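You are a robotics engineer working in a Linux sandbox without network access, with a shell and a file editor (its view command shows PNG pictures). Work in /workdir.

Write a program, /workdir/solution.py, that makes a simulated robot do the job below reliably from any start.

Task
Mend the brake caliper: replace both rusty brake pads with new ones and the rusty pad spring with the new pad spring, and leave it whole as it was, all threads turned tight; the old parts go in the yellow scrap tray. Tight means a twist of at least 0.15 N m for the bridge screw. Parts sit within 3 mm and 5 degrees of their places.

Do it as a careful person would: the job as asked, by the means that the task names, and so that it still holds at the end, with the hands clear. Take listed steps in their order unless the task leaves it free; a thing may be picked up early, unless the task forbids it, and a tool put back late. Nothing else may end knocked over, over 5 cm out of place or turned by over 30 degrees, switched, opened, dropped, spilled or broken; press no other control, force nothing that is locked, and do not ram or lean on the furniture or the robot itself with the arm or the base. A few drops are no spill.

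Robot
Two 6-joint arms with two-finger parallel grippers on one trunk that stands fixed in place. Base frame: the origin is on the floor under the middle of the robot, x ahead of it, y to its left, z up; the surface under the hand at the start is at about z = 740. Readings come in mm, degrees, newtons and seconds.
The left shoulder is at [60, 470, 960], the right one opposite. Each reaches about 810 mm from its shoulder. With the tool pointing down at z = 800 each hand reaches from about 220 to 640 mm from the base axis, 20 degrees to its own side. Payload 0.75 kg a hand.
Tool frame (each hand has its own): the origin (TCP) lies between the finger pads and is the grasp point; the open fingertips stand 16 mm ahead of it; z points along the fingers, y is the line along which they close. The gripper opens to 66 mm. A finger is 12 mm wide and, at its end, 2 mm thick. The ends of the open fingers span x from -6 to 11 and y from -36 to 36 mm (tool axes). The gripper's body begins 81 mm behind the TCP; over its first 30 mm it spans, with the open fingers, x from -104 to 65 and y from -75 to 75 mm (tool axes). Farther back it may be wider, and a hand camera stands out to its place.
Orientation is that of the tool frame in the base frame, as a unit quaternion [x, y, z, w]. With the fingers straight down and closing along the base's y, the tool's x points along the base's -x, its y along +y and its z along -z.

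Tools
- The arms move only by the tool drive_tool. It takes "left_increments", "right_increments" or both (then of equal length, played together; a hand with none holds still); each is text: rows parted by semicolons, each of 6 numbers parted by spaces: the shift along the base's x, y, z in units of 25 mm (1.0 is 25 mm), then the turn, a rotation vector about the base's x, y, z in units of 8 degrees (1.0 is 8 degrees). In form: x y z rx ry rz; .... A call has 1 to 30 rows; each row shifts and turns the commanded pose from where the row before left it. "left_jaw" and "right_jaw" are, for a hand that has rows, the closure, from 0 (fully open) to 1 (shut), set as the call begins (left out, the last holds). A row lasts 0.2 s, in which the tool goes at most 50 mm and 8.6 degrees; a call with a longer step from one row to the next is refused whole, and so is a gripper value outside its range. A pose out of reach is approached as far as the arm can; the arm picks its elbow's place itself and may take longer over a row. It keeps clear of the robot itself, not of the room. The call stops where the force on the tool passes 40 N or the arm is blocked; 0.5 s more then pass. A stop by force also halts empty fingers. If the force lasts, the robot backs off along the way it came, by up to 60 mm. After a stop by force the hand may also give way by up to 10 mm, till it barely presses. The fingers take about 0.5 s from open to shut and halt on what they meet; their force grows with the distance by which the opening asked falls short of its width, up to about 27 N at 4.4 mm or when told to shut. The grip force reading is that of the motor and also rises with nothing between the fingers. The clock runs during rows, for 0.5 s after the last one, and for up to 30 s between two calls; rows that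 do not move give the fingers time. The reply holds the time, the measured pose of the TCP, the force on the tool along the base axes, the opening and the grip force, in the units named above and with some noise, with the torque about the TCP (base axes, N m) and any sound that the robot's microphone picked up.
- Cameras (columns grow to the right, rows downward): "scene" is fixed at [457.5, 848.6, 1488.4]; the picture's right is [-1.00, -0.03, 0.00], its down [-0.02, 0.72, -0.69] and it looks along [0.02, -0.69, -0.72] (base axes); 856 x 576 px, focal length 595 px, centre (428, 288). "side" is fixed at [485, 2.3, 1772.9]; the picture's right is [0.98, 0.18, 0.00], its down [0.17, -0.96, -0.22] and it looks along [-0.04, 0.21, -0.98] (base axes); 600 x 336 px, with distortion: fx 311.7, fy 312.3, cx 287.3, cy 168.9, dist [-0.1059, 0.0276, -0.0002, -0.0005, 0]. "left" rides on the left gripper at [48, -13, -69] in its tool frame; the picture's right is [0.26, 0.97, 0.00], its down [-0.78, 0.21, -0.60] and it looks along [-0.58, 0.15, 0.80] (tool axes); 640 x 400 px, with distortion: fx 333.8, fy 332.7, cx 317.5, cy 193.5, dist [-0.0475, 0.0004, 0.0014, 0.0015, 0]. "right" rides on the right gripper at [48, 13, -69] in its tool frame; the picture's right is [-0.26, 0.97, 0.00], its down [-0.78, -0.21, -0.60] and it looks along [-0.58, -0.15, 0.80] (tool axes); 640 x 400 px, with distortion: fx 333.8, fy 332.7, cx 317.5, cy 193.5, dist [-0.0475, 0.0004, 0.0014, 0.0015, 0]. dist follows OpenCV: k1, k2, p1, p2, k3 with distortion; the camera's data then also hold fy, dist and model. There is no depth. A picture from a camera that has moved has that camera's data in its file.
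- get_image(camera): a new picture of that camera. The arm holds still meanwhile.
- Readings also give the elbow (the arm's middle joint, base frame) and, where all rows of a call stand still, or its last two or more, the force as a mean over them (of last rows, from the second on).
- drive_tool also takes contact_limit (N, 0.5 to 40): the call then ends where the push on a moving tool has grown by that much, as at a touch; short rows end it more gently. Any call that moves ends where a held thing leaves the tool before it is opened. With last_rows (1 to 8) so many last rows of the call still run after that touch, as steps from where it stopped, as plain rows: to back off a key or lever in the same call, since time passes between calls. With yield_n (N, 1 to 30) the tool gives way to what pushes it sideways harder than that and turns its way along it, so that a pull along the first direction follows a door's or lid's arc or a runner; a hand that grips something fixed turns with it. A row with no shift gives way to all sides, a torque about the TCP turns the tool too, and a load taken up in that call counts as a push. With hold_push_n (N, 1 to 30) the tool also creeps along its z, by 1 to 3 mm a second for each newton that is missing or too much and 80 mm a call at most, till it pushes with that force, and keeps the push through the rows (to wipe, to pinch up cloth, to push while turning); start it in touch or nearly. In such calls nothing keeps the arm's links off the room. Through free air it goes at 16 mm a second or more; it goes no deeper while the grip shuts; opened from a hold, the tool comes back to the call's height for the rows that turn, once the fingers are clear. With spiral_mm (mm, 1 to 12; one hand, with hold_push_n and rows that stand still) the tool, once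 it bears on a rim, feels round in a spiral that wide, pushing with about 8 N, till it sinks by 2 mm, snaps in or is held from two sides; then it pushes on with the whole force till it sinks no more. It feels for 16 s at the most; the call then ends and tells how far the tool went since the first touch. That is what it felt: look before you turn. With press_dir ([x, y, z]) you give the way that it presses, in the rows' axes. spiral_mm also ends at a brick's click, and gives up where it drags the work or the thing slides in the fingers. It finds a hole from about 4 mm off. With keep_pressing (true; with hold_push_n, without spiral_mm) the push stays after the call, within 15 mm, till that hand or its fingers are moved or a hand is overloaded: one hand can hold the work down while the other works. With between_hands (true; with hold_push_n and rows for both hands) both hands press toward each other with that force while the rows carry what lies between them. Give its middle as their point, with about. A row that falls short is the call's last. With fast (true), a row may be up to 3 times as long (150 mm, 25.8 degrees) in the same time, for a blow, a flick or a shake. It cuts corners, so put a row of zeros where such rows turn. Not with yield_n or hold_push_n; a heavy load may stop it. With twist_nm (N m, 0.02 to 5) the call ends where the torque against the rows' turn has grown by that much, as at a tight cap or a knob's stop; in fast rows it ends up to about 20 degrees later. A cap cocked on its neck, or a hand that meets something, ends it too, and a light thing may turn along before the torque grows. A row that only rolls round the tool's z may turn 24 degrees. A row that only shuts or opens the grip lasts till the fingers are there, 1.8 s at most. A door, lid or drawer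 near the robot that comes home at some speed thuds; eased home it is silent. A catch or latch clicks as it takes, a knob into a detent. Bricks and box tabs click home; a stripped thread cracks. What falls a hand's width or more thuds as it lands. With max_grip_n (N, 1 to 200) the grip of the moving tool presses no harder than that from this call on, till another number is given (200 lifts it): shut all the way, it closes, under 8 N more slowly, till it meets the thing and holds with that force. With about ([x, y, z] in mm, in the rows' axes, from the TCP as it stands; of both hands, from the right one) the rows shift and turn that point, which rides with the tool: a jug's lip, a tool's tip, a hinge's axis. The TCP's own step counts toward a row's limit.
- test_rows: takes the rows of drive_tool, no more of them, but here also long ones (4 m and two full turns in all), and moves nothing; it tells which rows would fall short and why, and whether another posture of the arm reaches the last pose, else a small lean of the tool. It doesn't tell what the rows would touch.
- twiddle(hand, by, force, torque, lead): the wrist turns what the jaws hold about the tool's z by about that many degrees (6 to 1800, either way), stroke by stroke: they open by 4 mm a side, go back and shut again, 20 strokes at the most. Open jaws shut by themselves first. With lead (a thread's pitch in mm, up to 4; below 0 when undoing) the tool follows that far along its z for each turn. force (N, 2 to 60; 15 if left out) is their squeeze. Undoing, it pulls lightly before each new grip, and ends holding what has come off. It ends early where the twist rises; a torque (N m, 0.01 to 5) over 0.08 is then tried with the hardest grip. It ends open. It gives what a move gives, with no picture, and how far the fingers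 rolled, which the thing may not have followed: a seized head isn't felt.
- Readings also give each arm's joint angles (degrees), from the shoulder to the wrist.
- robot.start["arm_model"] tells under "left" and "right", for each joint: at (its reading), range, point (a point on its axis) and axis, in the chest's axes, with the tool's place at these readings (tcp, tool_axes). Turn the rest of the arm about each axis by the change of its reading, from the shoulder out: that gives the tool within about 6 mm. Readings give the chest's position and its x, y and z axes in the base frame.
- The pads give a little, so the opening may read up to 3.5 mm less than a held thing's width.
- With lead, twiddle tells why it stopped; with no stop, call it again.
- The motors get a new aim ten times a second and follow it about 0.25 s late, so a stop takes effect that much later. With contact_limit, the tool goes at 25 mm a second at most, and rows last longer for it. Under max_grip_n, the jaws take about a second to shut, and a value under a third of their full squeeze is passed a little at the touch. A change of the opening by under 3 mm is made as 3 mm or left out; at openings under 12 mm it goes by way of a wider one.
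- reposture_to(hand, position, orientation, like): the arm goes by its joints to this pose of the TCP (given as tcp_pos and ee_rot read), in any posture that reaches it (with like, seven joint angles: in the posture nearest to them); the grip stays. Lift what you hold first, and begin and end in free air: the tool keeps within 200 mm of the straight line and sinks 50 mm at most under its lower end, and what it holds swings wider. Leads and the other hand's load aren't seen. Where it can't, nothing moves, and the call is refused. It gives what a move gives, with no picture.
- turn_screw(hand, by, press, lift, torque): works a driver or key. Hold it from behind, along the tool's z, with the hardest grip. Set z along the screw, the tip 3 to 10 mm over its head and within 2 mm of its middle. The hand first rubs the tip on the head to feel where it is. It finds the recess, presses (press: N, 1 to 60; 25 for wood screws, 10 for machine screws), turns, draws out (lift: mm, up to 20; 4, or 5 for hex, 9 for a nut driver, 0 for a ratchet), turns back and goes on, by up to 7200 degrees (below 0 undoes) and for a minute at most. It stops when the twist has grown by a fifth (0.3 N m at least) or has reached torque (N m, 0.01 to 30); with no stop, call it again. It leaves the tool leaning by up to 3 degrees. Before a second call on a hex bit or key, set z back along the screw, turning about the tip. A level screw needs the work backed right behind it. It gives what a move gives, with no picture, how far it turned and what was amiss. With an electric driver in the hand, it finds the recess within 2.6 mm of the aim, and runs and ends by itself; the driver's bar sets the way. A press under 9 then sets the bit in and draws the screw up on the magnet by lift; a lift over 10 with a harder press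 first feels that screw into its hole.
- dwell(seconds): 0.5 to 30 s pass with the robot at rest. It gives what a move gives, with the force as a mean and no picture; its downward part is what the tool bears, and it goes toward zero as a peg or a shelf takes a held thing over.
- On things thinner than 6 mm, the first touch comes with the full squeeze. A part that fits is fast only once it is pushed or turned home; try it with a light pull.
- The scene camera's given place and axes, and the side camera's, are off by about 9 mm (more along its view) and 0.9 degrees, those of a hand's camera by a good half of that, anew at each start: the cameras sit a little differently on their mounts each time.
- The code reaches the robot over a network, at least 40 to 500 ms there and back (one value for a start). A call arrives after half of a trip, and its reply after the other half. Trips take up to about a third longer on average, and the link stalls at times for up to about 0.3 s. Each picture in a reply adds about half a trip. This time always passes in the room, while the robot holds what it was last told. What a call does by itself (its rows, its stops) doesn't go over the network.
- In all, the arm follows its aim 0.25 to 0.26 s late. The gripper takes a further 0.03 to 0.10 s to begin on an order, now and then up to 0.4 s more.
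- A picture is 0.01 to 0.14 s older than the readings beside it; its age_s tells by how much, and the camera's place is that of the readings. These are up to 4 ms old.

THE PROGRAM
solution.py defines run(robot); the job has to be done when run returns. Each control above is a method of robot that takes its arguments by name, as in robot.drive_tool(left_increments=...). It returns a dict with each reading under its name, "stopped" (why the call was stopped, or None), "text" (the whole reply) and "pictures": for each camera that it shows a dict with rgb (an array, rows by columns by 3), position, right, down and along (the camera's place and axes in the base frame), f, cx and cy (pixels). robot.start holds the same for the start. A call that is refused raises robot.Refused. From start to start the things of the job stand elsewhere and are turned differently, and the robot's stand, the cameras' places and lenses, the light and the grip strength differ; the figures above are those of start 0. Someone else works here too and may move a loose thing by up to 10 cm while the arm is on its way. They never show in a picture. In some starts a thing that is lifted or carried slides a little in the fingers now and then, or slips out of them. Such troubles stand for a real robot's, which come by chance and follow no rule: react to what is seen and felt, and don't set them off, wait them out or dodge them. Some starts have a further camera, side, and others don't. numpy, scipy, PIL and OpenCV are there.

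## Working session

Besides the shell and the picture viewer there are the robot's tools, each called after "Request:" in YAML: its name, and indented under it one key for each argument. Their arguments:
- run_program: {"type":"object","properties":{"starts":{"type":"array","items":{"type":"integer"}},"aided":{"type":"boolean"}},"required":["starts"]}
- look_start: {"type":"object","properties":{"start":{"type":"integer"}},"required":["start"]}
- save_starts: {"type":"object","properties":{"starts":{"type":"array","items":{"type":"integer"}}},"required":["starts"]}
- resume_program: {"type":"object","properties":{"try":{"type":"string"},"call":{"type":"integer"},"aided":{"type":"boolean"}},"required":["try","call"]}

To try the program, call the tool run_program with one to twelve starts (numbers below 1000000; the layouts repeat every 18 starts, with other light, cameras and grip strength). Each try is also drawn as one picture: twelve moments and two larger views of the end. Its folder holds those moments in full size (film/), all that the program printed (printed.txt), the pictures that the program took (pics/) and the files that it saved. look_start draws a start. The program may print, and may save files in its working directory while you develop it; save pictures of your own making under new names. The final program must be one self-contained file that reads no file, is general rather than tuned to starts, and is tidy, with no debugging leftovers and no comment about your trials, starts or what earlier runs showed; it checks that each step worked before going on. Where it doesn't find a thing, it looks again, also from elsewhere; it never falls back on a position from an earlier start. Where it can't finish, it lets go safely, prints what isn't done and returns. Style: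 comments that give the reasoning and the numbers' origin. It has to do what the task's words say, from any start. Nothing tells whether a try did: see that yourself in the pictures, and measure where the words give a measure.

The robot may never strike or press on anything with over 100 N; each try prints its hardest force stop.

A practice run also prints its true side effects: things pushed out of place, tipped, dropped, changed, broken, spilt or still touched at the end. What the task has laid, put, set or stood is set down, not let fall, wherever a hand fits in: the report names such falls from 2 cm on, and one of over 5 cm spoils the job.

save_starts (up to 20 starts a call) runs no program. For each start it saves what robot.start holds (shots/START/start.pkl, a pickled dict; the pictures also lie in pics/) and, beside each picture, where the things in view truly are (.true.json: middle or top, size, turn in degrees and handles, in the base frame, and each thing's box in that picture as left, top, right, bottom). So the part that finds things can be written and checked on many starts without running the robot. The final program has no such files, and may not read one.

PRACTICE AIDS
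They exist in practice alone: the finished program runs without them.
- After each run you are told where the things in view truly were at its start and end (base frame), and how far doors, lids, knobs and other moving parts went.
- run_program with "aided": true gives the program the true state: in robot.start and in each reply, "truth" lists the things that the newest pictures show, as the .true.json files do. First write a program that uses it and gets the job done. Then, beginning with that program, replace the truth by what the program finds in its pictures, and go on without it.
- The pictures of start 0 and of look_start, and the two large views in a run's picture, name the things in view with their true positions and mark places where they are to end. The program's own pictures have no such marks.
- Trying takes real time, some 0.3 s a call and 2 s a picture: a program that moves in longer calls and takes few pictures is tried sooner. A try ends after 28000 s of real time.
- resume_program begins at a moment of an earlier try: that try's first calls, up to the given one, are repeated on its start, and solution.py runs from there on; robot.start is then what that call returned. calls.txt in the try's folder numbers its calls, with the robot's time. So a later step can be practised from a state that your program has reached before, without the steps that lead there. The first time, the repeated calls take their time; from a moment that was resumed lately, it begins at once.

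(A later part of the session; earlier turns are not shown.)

```bash
cd /workdir && cat src/i_screw.py src/g_move.py
```

```text
# ---------------------------------------------------------------------------------------------
# Turning the screws. At the caliper the arms cannot stand the long hex key upright, but the top
# of each head is six-sided, and fingertips on its flats give about 0.2 N m before they slip.
# ---------------------------------------------------------------------------------------------

TIGHT = .15         # N m, from the task


class Spinner:
    """One hand at one screw, turning about the screw's axis stroke by stroke."""

    OPEN = 24.      # leaves 5 mm on each side of the head

    def __init__(self, job, screw):
        self.job, self.screw, self.flats = job, screw, None
        yaws, point = np.arange(-160, 161, 5), screw.place()[:3, 3] + EZ * 10
        choices = []
        for arm in job.arms:
            for lean in (0, 10, 15, 20, 25, 30, 35):
                tools = np.array([leaning(arm, point, lean, yaw) for yaw in yaws])
                bad = yaws[np.isinf(arm.strain(tools)) | (arm.rough_joints(tools)[:, 2] < 26)]
                low, high = max([-165, *bad[bad <= 0]]) + 5, min([165, *bad[bad >= 0]]) - 5
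                if high - low >= 60:
                    choices.append((high - low - 3 * lean, arm, lean, low, high))
        if not choices:
            raise Trouble("no hand can turn the " + screw.name)
        _, self.arm, self.lean, self.low, self.high = max(choices, key=lambda choice: choice[0])
        self.middle = (self.low + self.high) / 2
        job.use(self.arm)
        self.arm.open_to(self.OPEN)
        for yaw, back in ((self.low / 4, 70), (self.high / 4, 35)):
            self.yaw = yaw
            if self.arm.joints_for(backed(self.tool(yaw), back)) is not None:
                job.travel(self.arm, backed(self.tool(yaw), back))
                job.learn(job.snap(self.arm), self.arm, job.caliper, [job.bridge])

    def rise(self):
        """How far the head stands above its seat."""
        return self.screw.on(self.job.caliper)[2, 3] - HEAD_SEAT

    def tool(self, yaw, press=0):
        """A deep grip, just clear of the bridge, holds best; but the head's lowest 3 mm are round,
        so for a hard twist the fingertips stay above them (`flats` then says by how much more)."""
        if self.flats is None:
            height = max(1.5, 2.3 + .04 * self.lean - self.rise())
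        else:
            height = 4.4 + .03 * self.lean + self.flats
        return leaning(self.arm, self.screw.place()[:3, 3] + EZ * (height - press), self.lean, yaw)

    def swing(self, yaw, pace=7.5, press=0, touching=False):
        """Returns whether the hand got there unstopped."""
        yaws = np.linspace(self.yaw, yaw, int(abs(yaw - self.yaw) / pace) + 2)[1:]
        path = self.arm.path_through([self.tool(each, press) for each in yaws])
        stopped = self.arm.follow(path, touching, 2 * touching)
        self.yaw = yaws[norm(path - self.arm.joints, axis=1).argmin()] if stopped else yaw
        return not stopped

    def come_down(self):
        self.arm.approach(backed(self.tool(self.yaw), 12), 6, 1.5, 3, tries=3)
        self.arm.glide(self.tool(self.yaw), 3)

    def leave(self):
        self.arm.glide(backed(self.tool(self.yaw), 25), 5)

    def look(self):
        """Measures the head's height. Returns whether it stands upright about where believed."""
        picture = self.job.snap(self.arm)
        self.job.learn(picture, self.arm, self.job.caliper, [self.job.bridge])
        self.job.widen(self.screw, spread((.1, .1, .7), .1))
        return self.job.learn(picture, self.arm, self.screw, count=12, share=.6)

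    def holding(self):
        """The head reads 10.5 across its flats and 12 across its corners."""
        return 9.5 < self.arm.gap < 13.5

    def grip(self, yaw):
        if self.swing(yaw):
            self.arm.settle(self.tool(yaw), 1.5, 1)
            self.arm.shut()
        return self.holding()

    def let_go(self, held):
        """After a grip that missed or slid off, the hand finds the head anew."""
        self.arm.open_to(self.OPEN)
        if not held:
            self.leave()
            self.look()
            self.come_down()
        return held

    def turn(self, yaw, pace, press=0):
        return self.swing(yaw, pace, press, True) and self.holding()

    def hard_arc(self, attempt):
        """The ends of a slow stroke on the flats; its place and height change with each attempt."""
        self.flats = (0, -.6, .6)[attempt % 3]
        half = min(36, self.high - self.middle)
        middle = np.clip(self.middle + (0, 20, -20, 40)[attempt % 4], self.low + half, self.high - half)
        return middle - half, middle + half

    def spin(self, sense):
        """Light strokes for about a turn, then a look at the head; sense 1 undoes."""
        self.flats, span = None, self.high - self.low
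        first, last = (self.low, self.high)[::sense]
        for _ in range(int(np.ceil(300 / span))):
            # The thread takes only under a light push; aiming 4 mm too deep gives about 2 N.
            press = 4 * (sense < 0 and self.rise() > SCREW_FREE - 1.2)
            if self.let_go(self.grip(first) and self.turn(last, 7.5, press)):
                rise = np.clip(self.rise() + sense * PITCH * span / 360, 0, SCREW_FREE)
                self.screw.local = raised(self.screw.local, rise - self.rise())
        self.swing(self.middle)
        self.look()

    def lifts_out(self):
        """A light pull: a free screw comes up with the hand, a held one lets it rise 5 mm at most."""
        if not self.grip(self.middle):
            return self.let_go(False)
        low = self.arm.place()
        held = not self.arm.glide(raised(low, 13), 3, touching=True) and self.holding()
        rose = self.arm.place()[2, 3] - low[2, 3]
        self.arm.glide(low if held else self.arm.place(), 3, touching=True)
        return self.let_go(held) and rose > 8.5

    def undo(self):
        if self.rise() > SCREW_FREE - 1.2 and not self.look():
            return None     # only a screw that has left its thread can lean
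        self.come_down()
        self.look()
        for attempt in range(20):
            if self.rise() < 1.2:
                first, last = self.hard_arc(attempt)
                self.let_go(self.grip(first) and self.turn(last, 2.5))
            self.spin(1)
            if self.rise() > SCREW_FREE - 1.2 and self.lifts_out():
                return self.leave()
        raise Trouble("the %s does not come out of its thread" % self.screw.name)

    def centre(self):
        """A screw that came down on its bush's rim leans; a pinch from two sides rights it."""
        self.flats = 0
        self.arm.open_to(32)
        self.come_down()
        for _ in range(4):
            seen = 0
            for yaw in (self.middle - 45, self.middle + 45):
                self.grip(np.clip(yaw, self.low, self.high))
                self.arm.open_to(32)
                seen += self.look() > 0
            if seen == 2 and self.rise() < SCREW_FREE + 1.3:
                return self.leave()
        raise Trouble("the %s does not drop into its hole" % self.screw.name)

    def twists(self, yaws):
        """Turns on in steps, and after each reads the twist about the screw off the wrist."""
        readings = []
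        for yaw in yaws:
            if not self.swing(yaw, 3.1, touching=True) or self.arm.gap < 9.5:
                break
            moment = self.arm.reply[self.arm.side + "_moment"]
            readings.append(-self.arm.place()[:3, 2] @ moment / np.cos(np.radians(self.lean)))
        return readings

    def force_on(self, attempt):
        """Turns the head until the fingers ride over its corners. Returns the twist that took.

        A dry run with open fingers shows the wrist's own friction. The twist peaks briefly at
        each corner and single readings scatter by 0.03 N m, so two in a row are averaged."""
        last, first = self.hard_arc(attempt)
        self.swing(first)
        idle = self.twists(np.linspace(first, last, 7)[1:])
        loaded = self.twists(np.linspace(first, last, 13)[1:]) if self.grip(first) else []
        self.let_go(self.holding())
        if len(idle) < 6 or len(loaded) < 2:
            return 0.
        return np.convolve(loaded, (.5, .5), "valid").max() - np.mean(idle)

    def tighten(self):
        """Returns whether the twist was confirmed. Each hard stroke adds a little, so they go on
        until three have read a quarter more than is asked, or a weak grip has had twelve."""
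        self.come_down()
        self.look()
        twists = []
        for attempt in range(24):
            if max(twists, default=0) < TIGHT / 2:
                self.spin(-1)
            if self.rise() < 1:
                twists.append(self.force_on(attempt))
            if sum(twist >= 1.25 * TIGHT for twist in twists) == 3 or len(twists) == 12:
                self.leave()
                print("  the %s took up to %.2f N m" % (self.screw.name, max(twists)))
                return max(twists) >= TIGHT
        raise Trouble("the %s does not go down its thread" % self.screw.name)


# ---------------------------------------------------------------------------------------------
# Getting about without touching anything, and looking at things.
# ---------------------------------------------------------------------------------------------

STAND = (stand_shape(), pose((0, 0, BENCH)))
# Bench points to look at in turn when a thing has to be searched for all over.
LOOKOUTS = [(x, y) for x in (400, 600) for y in (-130, 130, -390, 390)]


def cheapest(costs, allowed, most=300):
    """The lowest finite cost in an array whose index passes a test, and that index."""
    for flat in np.argsort(costs, axis=None)[:most]:
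        index = np.unravel_index(flat, costs.shape)
        if np.isfinite(costs[index]) and allowed(*index):
            return costs[index], index
    return np.inf, None


def leaning(arm, point, lean, yaw):
    """The fingertips at a point, the hand leaning back toward its shoulder, then turned about it."""
    out = unit((point - arm.shoulder) * (1, 1, 0))
    axes = turn(np.cross(out, EZ) * lean) @ rot_z(np.degrees(np.arctan2(out[1], out[0]))) @ DOWN
    return turned(pose(point - axes @ TIP, axes), EZ * yaw, point)


def swung(arm, tool):
    """The held part's corners in the hand's axes, half way and all the way to hanging straight down.

    Between two fingertips, a part that is held by one end may swing at any time."""
    local, shape = arm.held.on(arm), arm.held.shape
    (x, _, z), (down_x, _, down_z) = carry(local, shape.middle) - TIP, -tool[2, :3]
    angle = np.degrees(np.arctan2(z * down_x - x * down_z, x * down_x + z * down_z)) * (np.hypot(x, z) > 15)
    return np.vstack([carry(turned(local, EY * angle * share, TIP), shape.corners) for share in (.5, 1)])


class Mover(Cell):
    def __init__(self, robot, things):
        super().__init__(robot, things)
        self.busy, self.album, self.snags, self.bumps, self.searches = None, [], [], 0, 0
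        self.floor = BENCH + 120    # until all is found the hands stay above everything on the bench

    def gaps(self, points, obstacles, berth=0.):
        """How far each point is from the bench, or from a berth round the stand and the obstacles (60 at most)."""
        gaps = np.minimum(points[:, 2] - self.floor, 60.)
        for shape, place in (STAND, *obstacles):
            local = carry(inv(place), points)
            near = norm(local - shape.middle, axis=1) < shape.radius + 60
            if near.any():
                gaps[near] = np.minimum(gaps[near], shape.clearance(local[near]) - berth)
        return gaps

    def room(self, tool, gap, obstacles, margin=0., berth=0.):
        """The least distance between the hand and anything else.

        It is counted beyond a margin, which shrinks to nothing toward the fingertips."""
        hand = hand_shape(round(gap))
        points = np.vstack([hand.corners, hand.spots[::5]])
        margins = margin * np.clip((TIP[2] - points[:, 2] - 8) / 35, 0, 1)
        least = (self.gaps(carry(tool, points), obstacles, berth) - margins).min()
        for shape, place in obstacles:
            corners = carry(inv(tool) @ place, shape.corners[::3])
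            corners = corners[corners[:, 2] < -50]
            least = min(least, hand.clearance(corners).min(initial=60) - margin - berth)
        return least

    def use(self, arm):
        """Only one arm is over the bench at a time."""
        if self.busy not in (None, arm):
            self.go(self.busy, PARKED)
        self.busy = arm

    def way(self, arm, goal):
        """Joints along as low an arch to a goal as the things in between allow; None if none does."""
        load = self.riders(arm.held) if arm.held else []
        obstacles = self.scenery(without=load)
        cargo = np.vstack([[TIP], *(carry(thing.on(arm), thing.shape.corners) for thing in load),
                           *(swung(arm, arm.place(q)) for q in (arm.joints, goal) if load)])

        def room(q):
            tool = arm.place(q)
            return min(self.room(tool, arm.gap, obstacles), self.gaps(carry(tool, cargo), obstacles).min())

        start, pace = arm.joints, 4 if load else 6
        needed, best = min(20, room(start) - 3, room(goal) - 3), (-np.inf,)
        for lift in (0, 4, 8, 13, 20, 30)[min(2 * self.bumps, 4):]:
            high = hoisted(start, lift), hoisted(goal, lift)
            path = sweep(start, high[0], 3) + sweep(*high, pace) + sweep(high[1], goal, 3)
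            best = max(best, (min(room(q) for q in path), -lift, path if lift else path[1:-1]))
            if best[0] >= needed:
                break
        return best[2] if best[0] >= min(needed, 6) and room(start) > 1 else None

    def go(self, arm, goal):
        """Goes to joint angles; a hand that is hemmed in first rises straight up."""
        for _ in range(4):
            path = self.way(arm, goal)
            if path:
                stopped = arm.follow(path)
                if stopped:
                    self.bumps += "force" in stopped    # something unknown is about, so later arches go higher
                    self.snags.append(carry(arm.place(), TIP))
                    arm.rise(40)
                    raise Trouble("the %s arm was stopped on its way: %s" % (arm.side, stopped))
                return
            arm.rise(30)
        raise Trouble("the %s arm has no free way" % arm.side)

    def travel(self, arm, tool):
        self.use(arm)
        self.go(arm, arm.path_through([tool])[0])

    def view(self, point, distance, bearing=0, arms=None):
        """Takes a hand to where its camera sees a point from about this bearing, unhidden.

        Returns that arm, or None if there is no such place."""
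        arms = arms or [arm for arm in self.arms if arm.held] or self.arms
        obstacles = self.scenery(without=[arm.held for arm in self.arms])
        rolls, leans = np.arange(-140, 141, 20), (0, 12, 24, 36)
        # The fingers fill the picture's lower half, so the point is put 12 degrees above its middle.
        sight = distance * unit(np.array([.05, -.22, 1]))

        def viewpoint(arm, lean, roll):
            axes = pose(rotation=leaning(arm, point, lean, 0)[:3, :3] @ rot_z(-roll))
            return shifted(axes, point - carry(arm.camera(axes), sight))

        def allowed(a, *index):
            tool = tools[(a, *index)]
            hidden = first_hit(arms[a].camera(tool), sight[None], obstacles)[0][0] < 1 - 45 / distance
            return not hidden and self.room(tool, arms[a].gap, obstacles) > (60 if arms[a].held else 25) - 1

        tools = np.array([[[viewpoint(arm, lean, roll) for roll in rolls] for lean in leans] for arm in arms])
        costs = np.array([arm.strain(each) / 3 + 2 * (arm is not self.busy) for arm, each in zip(arms, tools)])
        _, index = cheapest(costs + ((rolls - bearing) / 35) ** 2, allowed)
        if index is None:
            return None
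        arm = arms[index[0]]
        self.travel(arm, tools[index])
        return arm

    def inspect(self, thing, distance, bearing=0, arms=None, along=()):
        """Looks at a thing with a hand's camera. Returns what learn() does."""
        top = np.r_[thing.place()[:2, 3], carry(thing.place(), thing.shape.corners)[:, 2].max()]
        for farther in (1, 1.25, 1.55):
            arm = self.view(top, distance * farther, bearing, arms)
            if arm:
                break
        else:
            return 0.
        picture = self.snap(arm)
        seen = self.learn(picture, arm, thing, along)
        if distance >= 200 and not arm.held:
            self.album.append((picture.paint[GREY] - picture.paint[STEEL] > .6, picture.lens, arm.camera()))
        return seen

    def lookouts(self, last):
        """Pictures to search in, with the camera's pose, what may hide things, and the error (mm)."""
        if last is not None:
            for bearing in (-60, 60):
                yield from self.lookout(last, 300, bearing)
        for name in sorted(set(self.casts) - {"left", "right"}):
            if self.busy and not self.busy.held:
                self.go(self.busy, PARKED)
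            picture = self.picture(name)
            yield picture, picture.given, [STAND, *self.scenery()], 20
        for bearing in (0, 80, -80):
            for spot in LOOKOUTS:
                yield from self.lookout(spot, 380, bearing)

    def top_at(self, spot):
        """The point over a spot on the bench that is level with the known things around it."""
        column = np.r_[spot[:2], BENCH] + np.outer(np.arange(0, 150, 5), EZ)
        near = [shape.clearance(carry(inv(place), column)) < 20 for shape, place in self.scenery()]
        return column[max([0, *(np.flatnonzero(np.any(near, axis=0)) - 3)])]

    def lookout(self, spot, distance, bearing):
        arm = self.view(self.top_at(spot), distance, bearing)
        if arm:
            picture = self.snap(arm)
            yield picture, arm.camera(), [STAND, *self.scenery(arm)], 15

    def find(self, thing, tries=30):
        """Searches the bench for an upright thing, with what sits in it, and confirms it from nearer by."""
        fitted = [part for part in self.things if part.base is thing]
        whole = joined((thing.shape, np.eye(4)), *((part.shape, part.local) for part in fitted))
        for picture, camera, others, error in islice(self.lookouts(thing.last), tries):
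            found = [place for _, place in hunt(picture, camera, whole, thing.paint, thing.rests, others)
                     if all(shape.clearance(carry(inv(other) @ place, whole.spots[::5])).min() > -error / 3
                            for shape, other in self.scenery())]
            for place in found[:1]:
                self.put(thing, None, level(place, thing.rests), upright_doubt(place, error, 3))
                if self.inspect(thing, 200 + 1.2 * whole.radius, along=fitted):
                    return True
                self.put(thing, None, None, SURE)
        return False

    def witnesses(self, point):
        """Three pictures of the surroundings of a point, from above anything that may have fallen there."""
        if self.busy:
            self.busy.rise(BENCH + 190 - self.busy.place()[2, 3])
        floor, self.floor, witnesses = self.floor, BENCH + 150, []
        self.searches += 1      # each search looks from other sides than the one before
        try:
            for bearing in np.array([0, -100, 100]) + wrapped(27 * self.searches, 70):
                arm = self.view(np.maximum(self.top_at(point), (-np.inf, -np.inf, BENCH + 30)), 330, bearing)
                if arm:
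                    arm.open_to(FULL_GAP)
                    picture = self.snap(arm)
                    for thing in self.things:
                        if thing.known() and not thing.base and thing.shape.radius > 70:
                            self.learn(picture, arm, thing, count=50, share=.75)
                    witnesses.append(Witness(picture, arm.camera(), [STAND, *self.scenery(arm)]))
        finally:
            self.floor = floor
        return witnesses

    def leads(self, part):
        """Points to look for a part at: where it was last, then wherever its paint shows near there."""
        tried = [part.last]
        yield part.last
        for picture, camera, others, _ in self.lookouts(part.last):
            for point in patches(picture, camera, part.paint, BENCH + 10, 30, picture.uncovered(camera, others))[:2]:
                apart = [norm((point - other)[:2]) for other in tried]
                if min(apart) > 40 and apart[0] < 420 and within_reach(point):
                    tried.append(point)
                    yield point

    def whereabouts(self, part, near):
        """Poses, any side up, in which a part may lie near a point; the likeliest first."""
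        witnesses, others, found = self.witnesses(near), self.scenery(), []
        # A pose in a close slot is hard to hit on by chance, so each slot is tried as it is.
        niches = [base.place() @ local for base, local in part.niches if base.known()]
        scores = [presence(witnesses, part.shape, part.paint, niche) for niche in niches]
        slotted = [niches[np.argmax(scores)]] if max(scores) > .5 else []

        def gaps(points):
            return self.gaps(points, others)

        for point in clusters(witnesses, part.paint, near, gaps)[:4] if witnesses else []:
            # Off to one side the fingers hide much, so the likeliest spot gets pictures of its own.
            aside = not found and norm((point - near)[:2]) > 90
            views = (aside and self.witnesses(point)) or witnesses
            found.append(max((confirmed(views, part.shape, *guess) for guess in likeliest(views, part.shape, point, gaps)),
                             key=lambda entry: entry[0], default=(0, None)))
        return slotted + [place for worth, place in sorted(found, key=lambda entry: -entry[0])
                          if worth > 0 and gaps(carry(place, part.shape.spots)).min() < 9]

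    def bare(self, points):
        """For each point, whether some earlier picture showed plain bench there."""
        seen = np.zeros(len(points), bool)
        for grey, lens, camera in self.album:
            local = carry(inv(camera), points)
            pixels = lens.pixels(local)
            shown = lens.shows(pixels) & (local[:, 2] > 50)
            seen[shown] |= grey[tuple(np.int32(pixels[shown].T[::-1]))]
        return seen


def resting(height, period):
    return [pose((0, 0, BENCH + height), rot_z(yaw)) for yaw in range(0, period, 15)]


def level(place, rests):
    """The resting pose nearest to a fitted one, at its spot and heading."""
    rest = max(rests, key=lambda each: each[2, :3] @ place[2, :3])
    return pose(np.r_[place[:2, 3], rest[2, 3]], rot_z(yaw_of(place @ inv(rest))) @ rest[:3, :3])


def upright_doubt(place, mm, degrees):
    """The doubt about a thing on the bench, in its own axes, whichever of its sides is up."""
    axes = np.kron(np.eye(2), place[:3, :3])
    return axes.T @ standing(mm, degrees) @ axes
```

```bash
cd /workdir && cat src/c_parts.py src/f_cell.py && sed -n 250,407p src/d_see.py
```

```text
# ---------------------------------------------------------------------------------------------
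# The things of the job. Sizes are in mm, measured by fitting these solids to close pictures.
# Fixtures have their origin on the bench under their middle; loose parts as noted.
# ---------------------------------------------------------------------------------------------

BENCH = 740.        # height of the bench top, from the task
DECK = 96.          # the caliper's machined top face, over the bench
SCREW_SPAN = 56.    # each threaded hole lies this far along the caliper from its middle
PAD_SEAT = 18.5     # a seated pad's middle lies this far from the disc's middle plane
PAD_HEIGHT = 76.    # and this high over the bench
SPRING_SEAT = 90.   # the spring lies on the pads' shoulders, between their tabs
HEAD_SEAT = 112.    # a tight screw's head bears on the bridge at this height
PITCH = 1.25        # M8
SCREW_FREE = 7.7    # a screw that has left its thread stands this much higher
TRAY_FLOOR = 4.

# Paint, then mean and deviation of colour_features() for it.
PAINTS = [(GREY, (-.1, 0, 0), (.3, .04, .07)), (DARK, (-1.3, 0, 0), (.35, .06, .08)),
          (YELLOW, (-.45, .17, -1.1), (.35, .08, .35)), (RED, (-.8, 1.0, -.5), (.3, .3, .2)),
          (RUST, (-1., .35, -.4), (.35, .1, .14)), (BLUE, (-.6, -.55, .85), (.35, .2, .25)),
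          (TEAL, (-.85, -.45, .35), (.3, .13, .1)), (GREEN, (-.6, -.7, -.2), (.3, .2, .12))]


def across(points):
    """Lays an upright prism along x: its outline then spans y and z."""
    return points[:, [2, 0, 1]]


@lru_cache(maxsize=200)
def finger_shape(gap):
    """Both fingers at an opening, in the tool's axes: a wedge to the tip, and the bow behind it."""
    y = gap / 2
    wedge = np.vstack([box((-2, 8), (y, y + 1.7), [16]), box((-16.6, 16.1), (y + 4, y + 19.7), [-25])])
    bow = np.vstack([box((-17.5, 17), (y + 4, y + 21), [-23]), box((-22, 20), [y + 38], [-36]),
                     box((-36, 27), (y + 9, y + 42), [-80])])
    return Shape([Solid(points * (1, side, 1), DARK, trust)
                  for side in (1, -1) for points, trust in ((wedge, 1), (bow, 0))])


@lru_cache(maxsize=70)
def hand_shape(gap):
    """What may touch things: the fingers, their rail, the motor, a camera on either side, the wrist."""
    y = gap / 2
    bow = np.vstack([box((-17.5, 17), (y + 4, y + 21), [-23]), box((-23, 23), (y + 6, y + 38), [-40]),
                     box((-19, 19), (y + 6, y + 42), [-80])])
    rail = np.vstack([box((-21, 21), (-75, 75), (-79, -103)), box((-24, 33), (-25, 25), (-79, -103))])
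    housing = np.vstack([box([x], (-22, 22), [z]) for x, z in ((-103, -94), (-113, -117), (-72, -140),
                                                               (-25, -105), (-25, -140))])
    bodies = [bow, bow * (1, -1, 1), rail, box((-30, 30), (-32, 32), (-100, -190)), housing,
              box((36, 66), (-25, 25), (-65, -95)), box((-38, 38), (-38, 38), (-165, -240))]
    return Shape([*finger_shape(gap).solids[::2], *(Solid(points, DARK) for points in bodies)])


def stand_shape():
    """The table that the arms stand on; it is higher than the bench."""
    return Shape([Solid(box((-200, 235), (-700, 700), (0, 150)), DARK, 0)])


def ring(points, halves, paint, trust):
    """Four solids that make up a convex body with an upright rectangular opening through it."""
    solids = []
    for side in (1, -1):
        for axis, half in enumerate(halves):
            outer = points[side * points[:, axis] > 0]
            inner = outer.copy()
            inner[:, axis] = side * half
            solids.append(Solid(np.vstack([outer, inner]), paint, trust))
    return solids


def caliper_shape():
    """Lengthwise along y. The window for the pads is 52 by 84; four pieces surround it."""
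    face = slab(37.9, 67.7, 6.5, (DECK - .4, DECK - .2))
    body = np.vstack([slab(38, 67.8, 6.5, [DECK - .4]), slab(40.7, 70.5, 10, [DECK - 3.2]),
                      slab(41.7, 71.5, 10, (44, DECK - 6)), slab(38.7, 68.5, 10, [39])])
    solids = [Solid(box((-61.7, 61.7), (-103.8, 103.8), (0, 9.7)), TEAL),
              Solid(box((-10.5, 10.5), (-72, 72), (9, 74)), STEEL, 0),
              *ring(face, (26, 42), GREY, 1), *ring(body, (26.3, 42.3), RED, .3)]
    for side in (1, -1):
        solids += [Solid(box((side * 26, side * 26.3), (-42, 42), (40, DECK - .4)), DARK, 0),
                   Solid(box((-26, 26), (side * 42, side * 42.3), (40, DECK - .4)), DARK, 0),
                   Solid(np.vstack([box((-10, 10), [side * 60, side * 72], (9, 57)),
                                    box((-10, 10), [side * 90], (9, 35))]), STEEL, 0),
                   Solid(disc(5.5, (DECK - 1, DECK + 4), (0, side * SCREW_SPAN), 3), STEEL, 0)]
        for end in (1, -1):
            piston = np.vstack([disc(20.7, (side * 36, side * 52.2), (end * 21, 66), 4),
                                disc(17.7, [side * 55.2], (end * 21, 66), 4)])
            solids += [Solid(across(piston), RED, .2),
                       Solid(across(disc(6.4, (side * 38, side * 50.4), (end * 58, 76), 3)), DARK, .1),
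                       Solid(disc(5.3, (9.7, 14), (side * 49.3, end * 91.3), 3), STEEL, .3)]
    return Shape(solids)


def rack_shape():
    """The rack of new pads; its two slots run along y."""
    return Shape([Solid(box((-42, 42), (-50, 50), (0, 19.5)), DARK),
                  Solid(box((-42, 42), (-66, 66), (0, 3)), DARK),
                  *(Solid(disc(5.3, (3, 8), (0, y), 3), STEEL, .3) for y in (-58, 58))])


def key_shape():
    """The hex key in its block, about the key's shaft; the block runs along +y."""
    handle = np.vstack([slab(37.7, 8.7, 6, (100, 112)), slab(34.7, 4.7, 3, (96, 116))])
    return Shape([Solid(box((-14, 14), (-16, 114), (0, 34.5)), GREY, 0),
                  Solid(box((-14, 14), (-32, 130), (0, 8)), GREY, 0),
                  *(Solid(disc(5.5, (8, 13), (0, y), 3), STEEL, 0) for y in (-24, 122)),
                  Solid(disc(3.2, (34, 90), count=3), DARK), Solid(handle, GREEN),
                  Solid(disc(6, (83.5, 98), count=3), GREEN, .2),
                  *(Solid(disc(4.6, (34.4, 34.6), (0, y)), DARK) for y in (62, 98))])


def tray_shape():
    """Lengthwise along y; its wall ends in a wider lip."""
    wall = np.vstack([slab(83, 108, 10, [0]), slab(84, 109, 11, [36])])
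    return Shape([Solid(slab(75, 100, 10, (0, TRAY_FLOOR)), YELLOW, 0), *ring(wall, (74, 99), YELLOW, 1),
                  *ring(slab(88, 113, 17, (36, 40)), (77, 102), YELLOW, 1)])


def pad_shape(plate):
    """Origin in the middle of its 14 x 82 x 64 box; the lining faces +x, the tab is on top."""
    return Shape([Solid(across(slab(41, 22.9, 4.2, (-7, -2.3), (0, -9.1), 4)), plate),
                  Solid(across(slab(13.9, 15.9, 4.5, (-7, -2.3), (0, 15.9), 4)), plate),
                  Solid(across(slab(38.5, 22, 4, (-2.3, 6.8), (0, -9), 4)), DIM, .15)])


def bridge_shape():
    """Origin between its feet, level with their soles; lengthwise along y."""
    bar = np.vstack([slab(13.05, 69.2, 13, (9, 15), count=7), slab(12, 68.2, 12, (8, 16), count=7)])
    return Shape([Solid(bar, YELLOW),
                  *(Solid(disc(11.9, (0, 8.5), (0, y)), YELLOW) for y in (-SCREW_SPAN, SCREW_SPAN))])


def screw_shape():
    """Origin under the head, 13 wide and 8 high; the M8 shank reaches 25 down from there."""
    return Shape([Solid(np.vstack([disc(6.5, (0, 7.5)), disc(5.9, [8.1])]), DARK),
                  Solid(disc(3.5, (-25, 0), count=4), DARK, .5)])


def spring_shape(paint):
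    """Origin under its middle. A bent sheet: two flat wings along y and a hump between them."""
    solids = [Solid(box((-19, 19), (-8.2, 8.2), (11.8, 12.6)), paint)]
    for side in (1, -1):
        wall = np.vstack([box((-19, 19), (9.9, 10.7), [0]), box((-19, 19), (7.4, 8.2), [12.6])])
        solids += [Solid(points * (1, side, 1), paint) for points in (wall, box((-19, 19), (10.6, 40), (0, .8)))]
    return Shape(solids)


# ---------------------------------------------------------------------------------------------
# What the program believes about the work cell, and how pictures correct it.
# ---------------------------------------------------------------------------------------------

# Deviations of Arm.errors before any picture: the task's figures for the joints and the camera's
# mount, and what such a model leaves unexplained (0.4 mm, 0.15 degrees).
ARM_DOUBT = np.r_[1.2, 1.2, 1.5, 3, 3, 3, 4, 4, 3, .7, .7, 6, 4, 6, .4, .4, .4, .4, .4, .4, .15, .15, .15]
SURE = spread(.05, .05)


def standing(mm, degrees):
    """The doubt about a thing that rests on a level surface."""
    return spread((mm, mm, .3), (.2, .2, degrees))


class Thing:
    """A shape on a base: a fixture, another part, a hand, or (None) the bench.

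    `local` is its pose in the base's axes, None while unknown; `errors` corrects that pose."""

    def __init__(self, name, shape, paint=None, rests=()):
        self.name, self.shape, self.paint, self.rests = name, shape, paint, rests
        self.base = self.local = self.last = None
        self.doubted = False    # whether its place is only a search's guess
        self.errors = np.zeros(6)

    def place(self):
        local = self.local @ motion(self.errors)
        return self.base.place() @ local if self.base else local

    def on(self, base):
        return inv(base.place()) @ self.place()

    def known(self):
        return self.local is not None and (not isinstance(self.base, Thing) or self.base.known())

    def lineage(self):
        """Itself and all that carries it."""
        chain = [self]
        while chain[-1].base:
            chain.append(chain[-1].base)
        return chain


class Cell:
    """A Kalman filter over both arms' errors and the poses of all things."""

    def __init__(self, robot, things):
        self.robot, self.things = robot, things
        self.arms = [Arm(robot, side) for side in ("left", "right")]
        for arm in self.arms:
            arm.fingers = Thing("fingers", None)
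            arm.fingers.base, arm.fingers.local = arm, np.eye(4)
        members = [*self.arms, *things, *(arm.fingers for arm in self.arms)]
        ends = np.cumsum([len(member.errors) for member in members])
        self.state, self.doubt = np.zeros(ends[-1]), np.zeros((ends[-1], ends[-1]))
        for member, end in zip(members, ends):
            member.span = np.arange(end - len(member.errors), end)
            member.errors = self.state[member.span[0]:end]
        for arm in self.arms:
            self.doubt[arm.span, arm.span] = ARM_DOUBT ** 2
        self.casts = {name: Picture(data).cast for name, data in robot.start["pictures"].items()}

    def put(self, thing, base, local, doubt):
        """Starts the belief about a thing afresh; the doubt is about its own axes."""
        thing.base, thing.local, thing.errors[:] = base, local, 0
        self.doubt[thing.span] = self.doubt[:, thing.span] = 0
        self.doubt[np.ix_(thing.span, thing.span)] = doubt

    def widen(self, thing, doubt):
        self.doubt[np.ix_(thing.span, thing.span)] += doubt

    def forget(self, thing):
        """Gives up the belief about a thing, all but where it last was for sure."""
        if thing.known() and not thing.doubted:
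            thing.last = thing.place()[:3, 3]
        for arm in self.arms:
            arm.held = None if arm.held is thing else arm.held
        self.put(thing, None, None, SURE)

    def riders(self, thing):
        return [other for other in self.things if other.known() and thing in other.lineage()]

    def scenery(self, arm=None, without=()):
        """All that is known to be there, with the arm's own fingers."""
        if arm:
            arm.fingers.shape = finger_shape(round(arm.gap, 1))
        return [(thing.shape, thing.place()) for thing in self.things + ([arm.fingers] if arm else [])
                if thing.known() and thing not in without]

    def picture(self, camera):
        return Picture(self.robot.get_image(camera=camera)["pictures"][camera], self.casts[camera])

    def snap(self, arm):
        """A picture from the hand; the arm's left-over error is carried on to this posture."""
        picture = self.picture(arm.side)
        arm.joints = arm.inverse(picture.given @ inv(arm.mount))
        kept, local = arm.nearness(arm.joints) * .95, arm.span[-6:]
        self.state[local] *= kept
        self.doubt[local] *= kept
        self.doubt[:, local] *= kept
        self.doubt[local, local] += (1 - kept ** 2) * ARM_DOUBT[-6:] ** 2
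        arm.seen_at = arm.joints
        return picture

    def learn(self, picture, arm, thing, along=(), count=30, share=.6, ends=.3):
        """Fits a thing's outline, with that of the things `along`, and corrects the state by it.

        Returns the share of the outline that agreed; 0, and no change, if it does not show about there."""
        others = [] if thing is arm.fingers else self.scenery(arm, (thing, *along))
        camera, place = arm.camera(), thing.place()
        about = carry(place, thing.shape.middle)
        slopes = np.zeros((6, len(self.state)))
        for k in np.unique(np.concatenate([member.span for member in (arm, *thing.lineage())])):
            self.state[k] += .01
            slopes[:, k] = 100 * change_between(place, camera @ inv(arm.camera()) @ thing.place(), about)
            self.state[k] -= .01
        expected = slopes @ self.doubt @ slopes.T + spread(.1, .05)
        unsure = np.sqrt(np.trace(expected[:3, :3])) * picture.focal[0] / norm(about - camera[:3, 3])
        result = fit(picture, camera, [(each.shape, each.place()) for each in (thing, *along)], others,
                     expected, about, search=unsure > 6)
        change = change_between(np.eye(4), result.step, about)
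        if not result.good(count, share, ends) or change @ np.linalg.solve(expected, change) > 60:
            return 0.
        gain = self.doubt @ slopes.T @ np.linalg.inv(expected)
        self.state += gain @ change
        self.doubt -= gain @ (expected - result.covariance) @ gain.T
        return result.share

    def learn_fingers(self, picture, arm):
        """The fingers' outline tells how the camera sits on its mount."""
        arm.fingers.shape = finger_shape(round(arm.gap, 1))
        return self.learn(picture, arm, arm.fingers)
    agreed = ((abs(offsets - (slopes @ more)[:, None]) < 1.2) & (worth > .2)).any(1)
    angles = np.radians(np.arange(0, 180, 15))
    facing = line.trust * (np.c_[np.cos(angles), np.sin(angles)] @ line.normals.T) ** 4
    return Fit(motion(change, about), np.linalg.inv(known), int(agreed.sum()),
               float(np.average(agreed, weights=line.trust)), ((facing @ agreed + 1) / (facing.sum(1) + 1)).min())


def patches(picture, camera, paint, height, size, free):
    """Points on a level plane where a paint gathers over about `size` mm, the strongest first."""
    points = np.stack(np.meshgrid(np.arange(250, 850, 4.), np.arange(-680, 680, 4.), [height]), -1)[:, :, 0]
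    local = carry(inv(camera), points)
    pixels = picture.pixels(local)
    shown = picture.paint[paint] * cv2.resize(np.float32(free), tuple(picture.size))
    seen = sample(cv2.GaussianBlur(shown, (0, 0), 1), pixels) * picture.shows(pixels) * (local[..., 2] > 30)
    gathered = cv2.GaussianBlur(np.float32(seen), (0, 0), size / 12)
    peaks = (gathered == cv2.dilate(gathered, np.ones((9, 9)))) & (gathered > max(.04, .2 * gathered.max()))
    return points[peaks][np.argsort(-gathered[peaks])]


def hunt(picture, camera, shape, paint, rests, others):
    """Places on the bench where the shape, in one of its resting poses, fits; the best first."""
    free = picture.uncovered(camera, others)
    marked = np.vstack([solid.points for solid in shape.solids if solid.paint == paint])
    size = np.ptp(marked, axis=0).prod() ** (1 / 3)
    steps = np.linspace(-1, 1, 15) * (8 + .3 * size)
    shifts = np.array([[x, y] for x in steps for y in steps])
    height = carry(rests[0], marked.mean(0))[2]
    paints, trials = blurred(picture.paint, 1.5), []
    for point in patches(picture, camera, paint, height, size, free)[:6]:
        for rest in rests:
            place = shifted(rest, (point - carry(rest, marked.mean(0))) * (1, 1, 0))
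            line = Outline(picture, camera, [(shape, place)], margin=-40, most=100, side=2)
            if len(line.points) >= 12:
                pixels = line.pixels + np.tensordot(shifts, line.slopes(point)[..., :2], (1, 2))
                score = contrast(line, paints, np.pad(free, 1), pixels, 2.5) / (len(line.points) + 10)
                trials.append((score.max(), shifted(place, np.r_[shifts[score.argmax()], 0])))
    found = []
    for _, place in sorted(trials, key=lambda trial: -trial[0])[:4]:
        about = carry(place, shape.middle)
        result = fit(picture, camera, [(shape, place)], others, spread((6, 6, 4), (1, 1, 8)), about)
        if result.good(14, .6):
            found.append((result.share - 3 / result.count, result.step @ place))
    return sorted(found, key=lambda entry: -entry[0])


class Witness:
    """What a picture says about a fallen part: by how much each pixel suits each paint better
    than it suits the things known to lie there."""

    def __init__(self, picture, camera, others):
        self.picture, self.camera, self.others = picture, camera, others
        self.depth, behind = (each.reshape(picture.grid.shape[:2]).repeat(4, 0).repeat(4, 1)
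                              for each in first_hit(camera, picture.rays(picture.grid.reshape(-1, 2)), others))
        paints = picture.paint.copy()
        # Shadows on the bench and lit dark paint look like lining; steel may glare, or mirror the bench.
        steel = np.maximum(paints[STEEL], np.clip((picture.rgb.min(2) - 235) / 12, 0, 1))
        paints[DARK] = np.maximum(paints[DARK], paints[DIM])
        paints[STEEL] = (paints[GREY] + np.maximum(steel, .3 * paints[DIM])) / 2
        paints[GREY] *= 1 - np.maximum(steel, .6 * paints[DIM])
        paints[DIM] *= 1 - steel
        self.gain = blurred(paints - np.take_along_axis(paints, behind[None], 0), 1.2)

    def says(self, points, paint):
        """The gain where these points show, and whether they do."""
        local = carry(inv(self.camera), points)
        pixels = self.picture.pixels(local)
        x, y = np.moveaxis(np.int32(pixels + .5).clip(0, self.picture.size - 1), -1, 0)
        shown = self.picture.shows(pixels) & (local[..., 2] > 30) & (local[..., 2] < self.depth[y, x] + 3)
        return self.gain[paint, y, x] * shown, shown


def lattice(*axes):
    return np.stack(np.meshgrid(*axes, indexing="ij"), -1)


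def clusters(witnesses, paint, near, gaps):
    """Points around `near`, on or just over something, where the pictures agree on a paint."""
    span = np.arange(-210, 211, 6.)
    points = lattice(near[0] + span, near[1] + span, BENCH + np.arange(2, 170, 6.))
    gains, shown = zip(*(witness.says(points, paint) for witness in witnesses))
    ranked = np.sort(np.where(shown, gains, 1).clip(0), axis=0)
    agreed = (.85 * ranked[0] + .15 * ranked[-len(ranked) // 2] * (np.sum(shown, axis=0) > 2))
    agreed *= (np.sum(shown, axis=0) >= min(2, len(witnesses))) & within_reach(points)
    agreed[agreed > .02] *= gaps(points[agreed > .02]) < 35
    mass = ndimage.gaussian_filter(agreed, 2.5)
    peaks = mass == ndimage.maximum_filter(mass, 11)
    mass /= 1 + (norm((points - near)[..., :2], axis=-1) / 120) ** 2
    peaks &= mass > max(.005, .15 * mass.max())
    return points[peaks][np.argsort(-mass[peaks])]


def presence(witnesses, shape, paint, place):
    """How clearly a shape's paint shows at a place: about 0.7 if it is there, under 0.2 if not."""
    skin, normals, paints = shape.skin(1500)
    sums = np.array([0., 5.])
    for witness in witnesses:
        facing = normals @ place[:3, :3].T @ unit(witness.camera[:3, 3] - place[:3, 3])
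        sums += np.array(witness.says(carry(place, skin), paints)) @ (facing.clip(0) * (paints == paint))
    return sums[0] / sums[1]


def likeliest(witnesses, shape, point, gaps):
    """The poses near a point in which the shape covers most of what looks like it, with their scores.

    Many random attitudes are improved side by side. `gaps` tells how far points are from other
    things; the shape can neither lie in those nor float over them."""
    skin, normals, paints = shape.skin(450)
    span, chance = np.arange(-75, 76, 3.), np.random.default_rng(0)
    room = np.array([gaps(sheet.reshape(-1, 3)).reshape(len(span), -1) for sheet in point + lattice(span, span, span)])
    sunk = (-1.5 - room).clip(0, 10)
    aloft = (span - np.maximum.accumulate(np.where(room < 0, span, -100), axis=2) - 4.5).clip(0, 15)

    def scores(turns, middles, every):
        points = (skin[::every] - shape.middle) @ turns.transpose(0, 2, 1) + middles[:, None]
        cells = tuple(np.moveaxis(np.int32((points - point - span[0]) / 3 + .5).clip(0, len(span) - 1), -1, 0))
        total = -.3 * sunk[cells].mean(1) - .006 * aloft[cells].min(1)
        for witness in witnesses:
            facing = (unit(witness.camera[:3, 3] - middles)[:, None] @ turns @ normals[::every].T)[:, 0]
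            total += (witness.says(points, paints[::every])[0] * facing.clip(0)).mean(1)
        return total

    def improved(turns, middles, sizes, every):
        for size in sizes:
            steps = size * chance.standard_normal((len(turns), 24, 6)) * chance.random((len(turns), 24, 1))
            steps[:, 0] = 0
            turns = (turn(2 * steps[..., 3:].reshape(-1, 3)).reshape(-1, 24, 3, 3) @ turns[:, None]).reshape(-1, 3, 3)
            middles = (middles[:, None] + steps[..., :3]).reshape(-1, 3)
            score = scores(turns, middles, every)
            best = score.reshape(-1, 24).argmax(1) + np.arange(0, len(score), 24)
            turns, middles = turns[best], middles[best]
        order = np.argsort(-score[best])
        return turns[order], middles[order], score[best][order]

    turns, middles = Rotation.random(4000, 0).as_matrix(), point + 9 * chance.standard_normal((4000, 3))
    best = np.argsort(-scores(turns, middles, 4))[:90]
    turns, middles, _ = improved(turns[best], middles[best], (12, 12, 10, 8, 8, 6, 6, 4), 4)
    # The parts look much alike when turned over or round, so the best few are tried in those ways too.
    flips = np.eye(3), rot_x(180), rot_y(180), rot_z(180)
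    origins = (middles - turns @ shape.middle)[:7].repeat((15, 4, 4, 4, 4, 4, 4), 0)
    turns = np.array([*(rot_z(yaw) @ turns[0] for yaw in range(30, 360, 30)),
                      *(each @ flip for each in turns[:7] for flip in flips)])
    turns, middles, _ = improved(turns, origins + turns @ shape.middle, (10, 10, 8, 6, 6, 4, 4, 3, 3), 2)
    alike = np.einsum("aij,bij->ab", turns, turns) > 1 + 2 * np.cos(np.radians(18))
    best = np.flatnonzero(~np.tril(alike, -1).any(1))[:12]
    turns, middles, score = improved(turns[best], middles[best], (4, 4, 3, 3, 2, 2, 2, 1.5, 1.5, 1, 1), 1)
    return [(score[k], pose(middles[k] - turns[k] @ shape.middle, turns[k]))
            for k in range(len(score)) if score[k] > .75 * score[0]]


def confirmed(witnesses, shape, score, place):
    """A guess fitted to each picture's outline in turn, and its score times the share that agreed."""
    doubt, about, shares = spread(3, 4), carry(place, shape.middle), []
    for witness in witnesses:
        result = fit(witness.picture, witness.camera, [(shape, place)], witness.others, doubt, about)
        shares.append(result.share * result.good(12, .5))
        if shares[-1]:
            place, doubt = result.step @ place, result.covariance + spread(.7, .3)
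    return score * np.mean(shares), place
```

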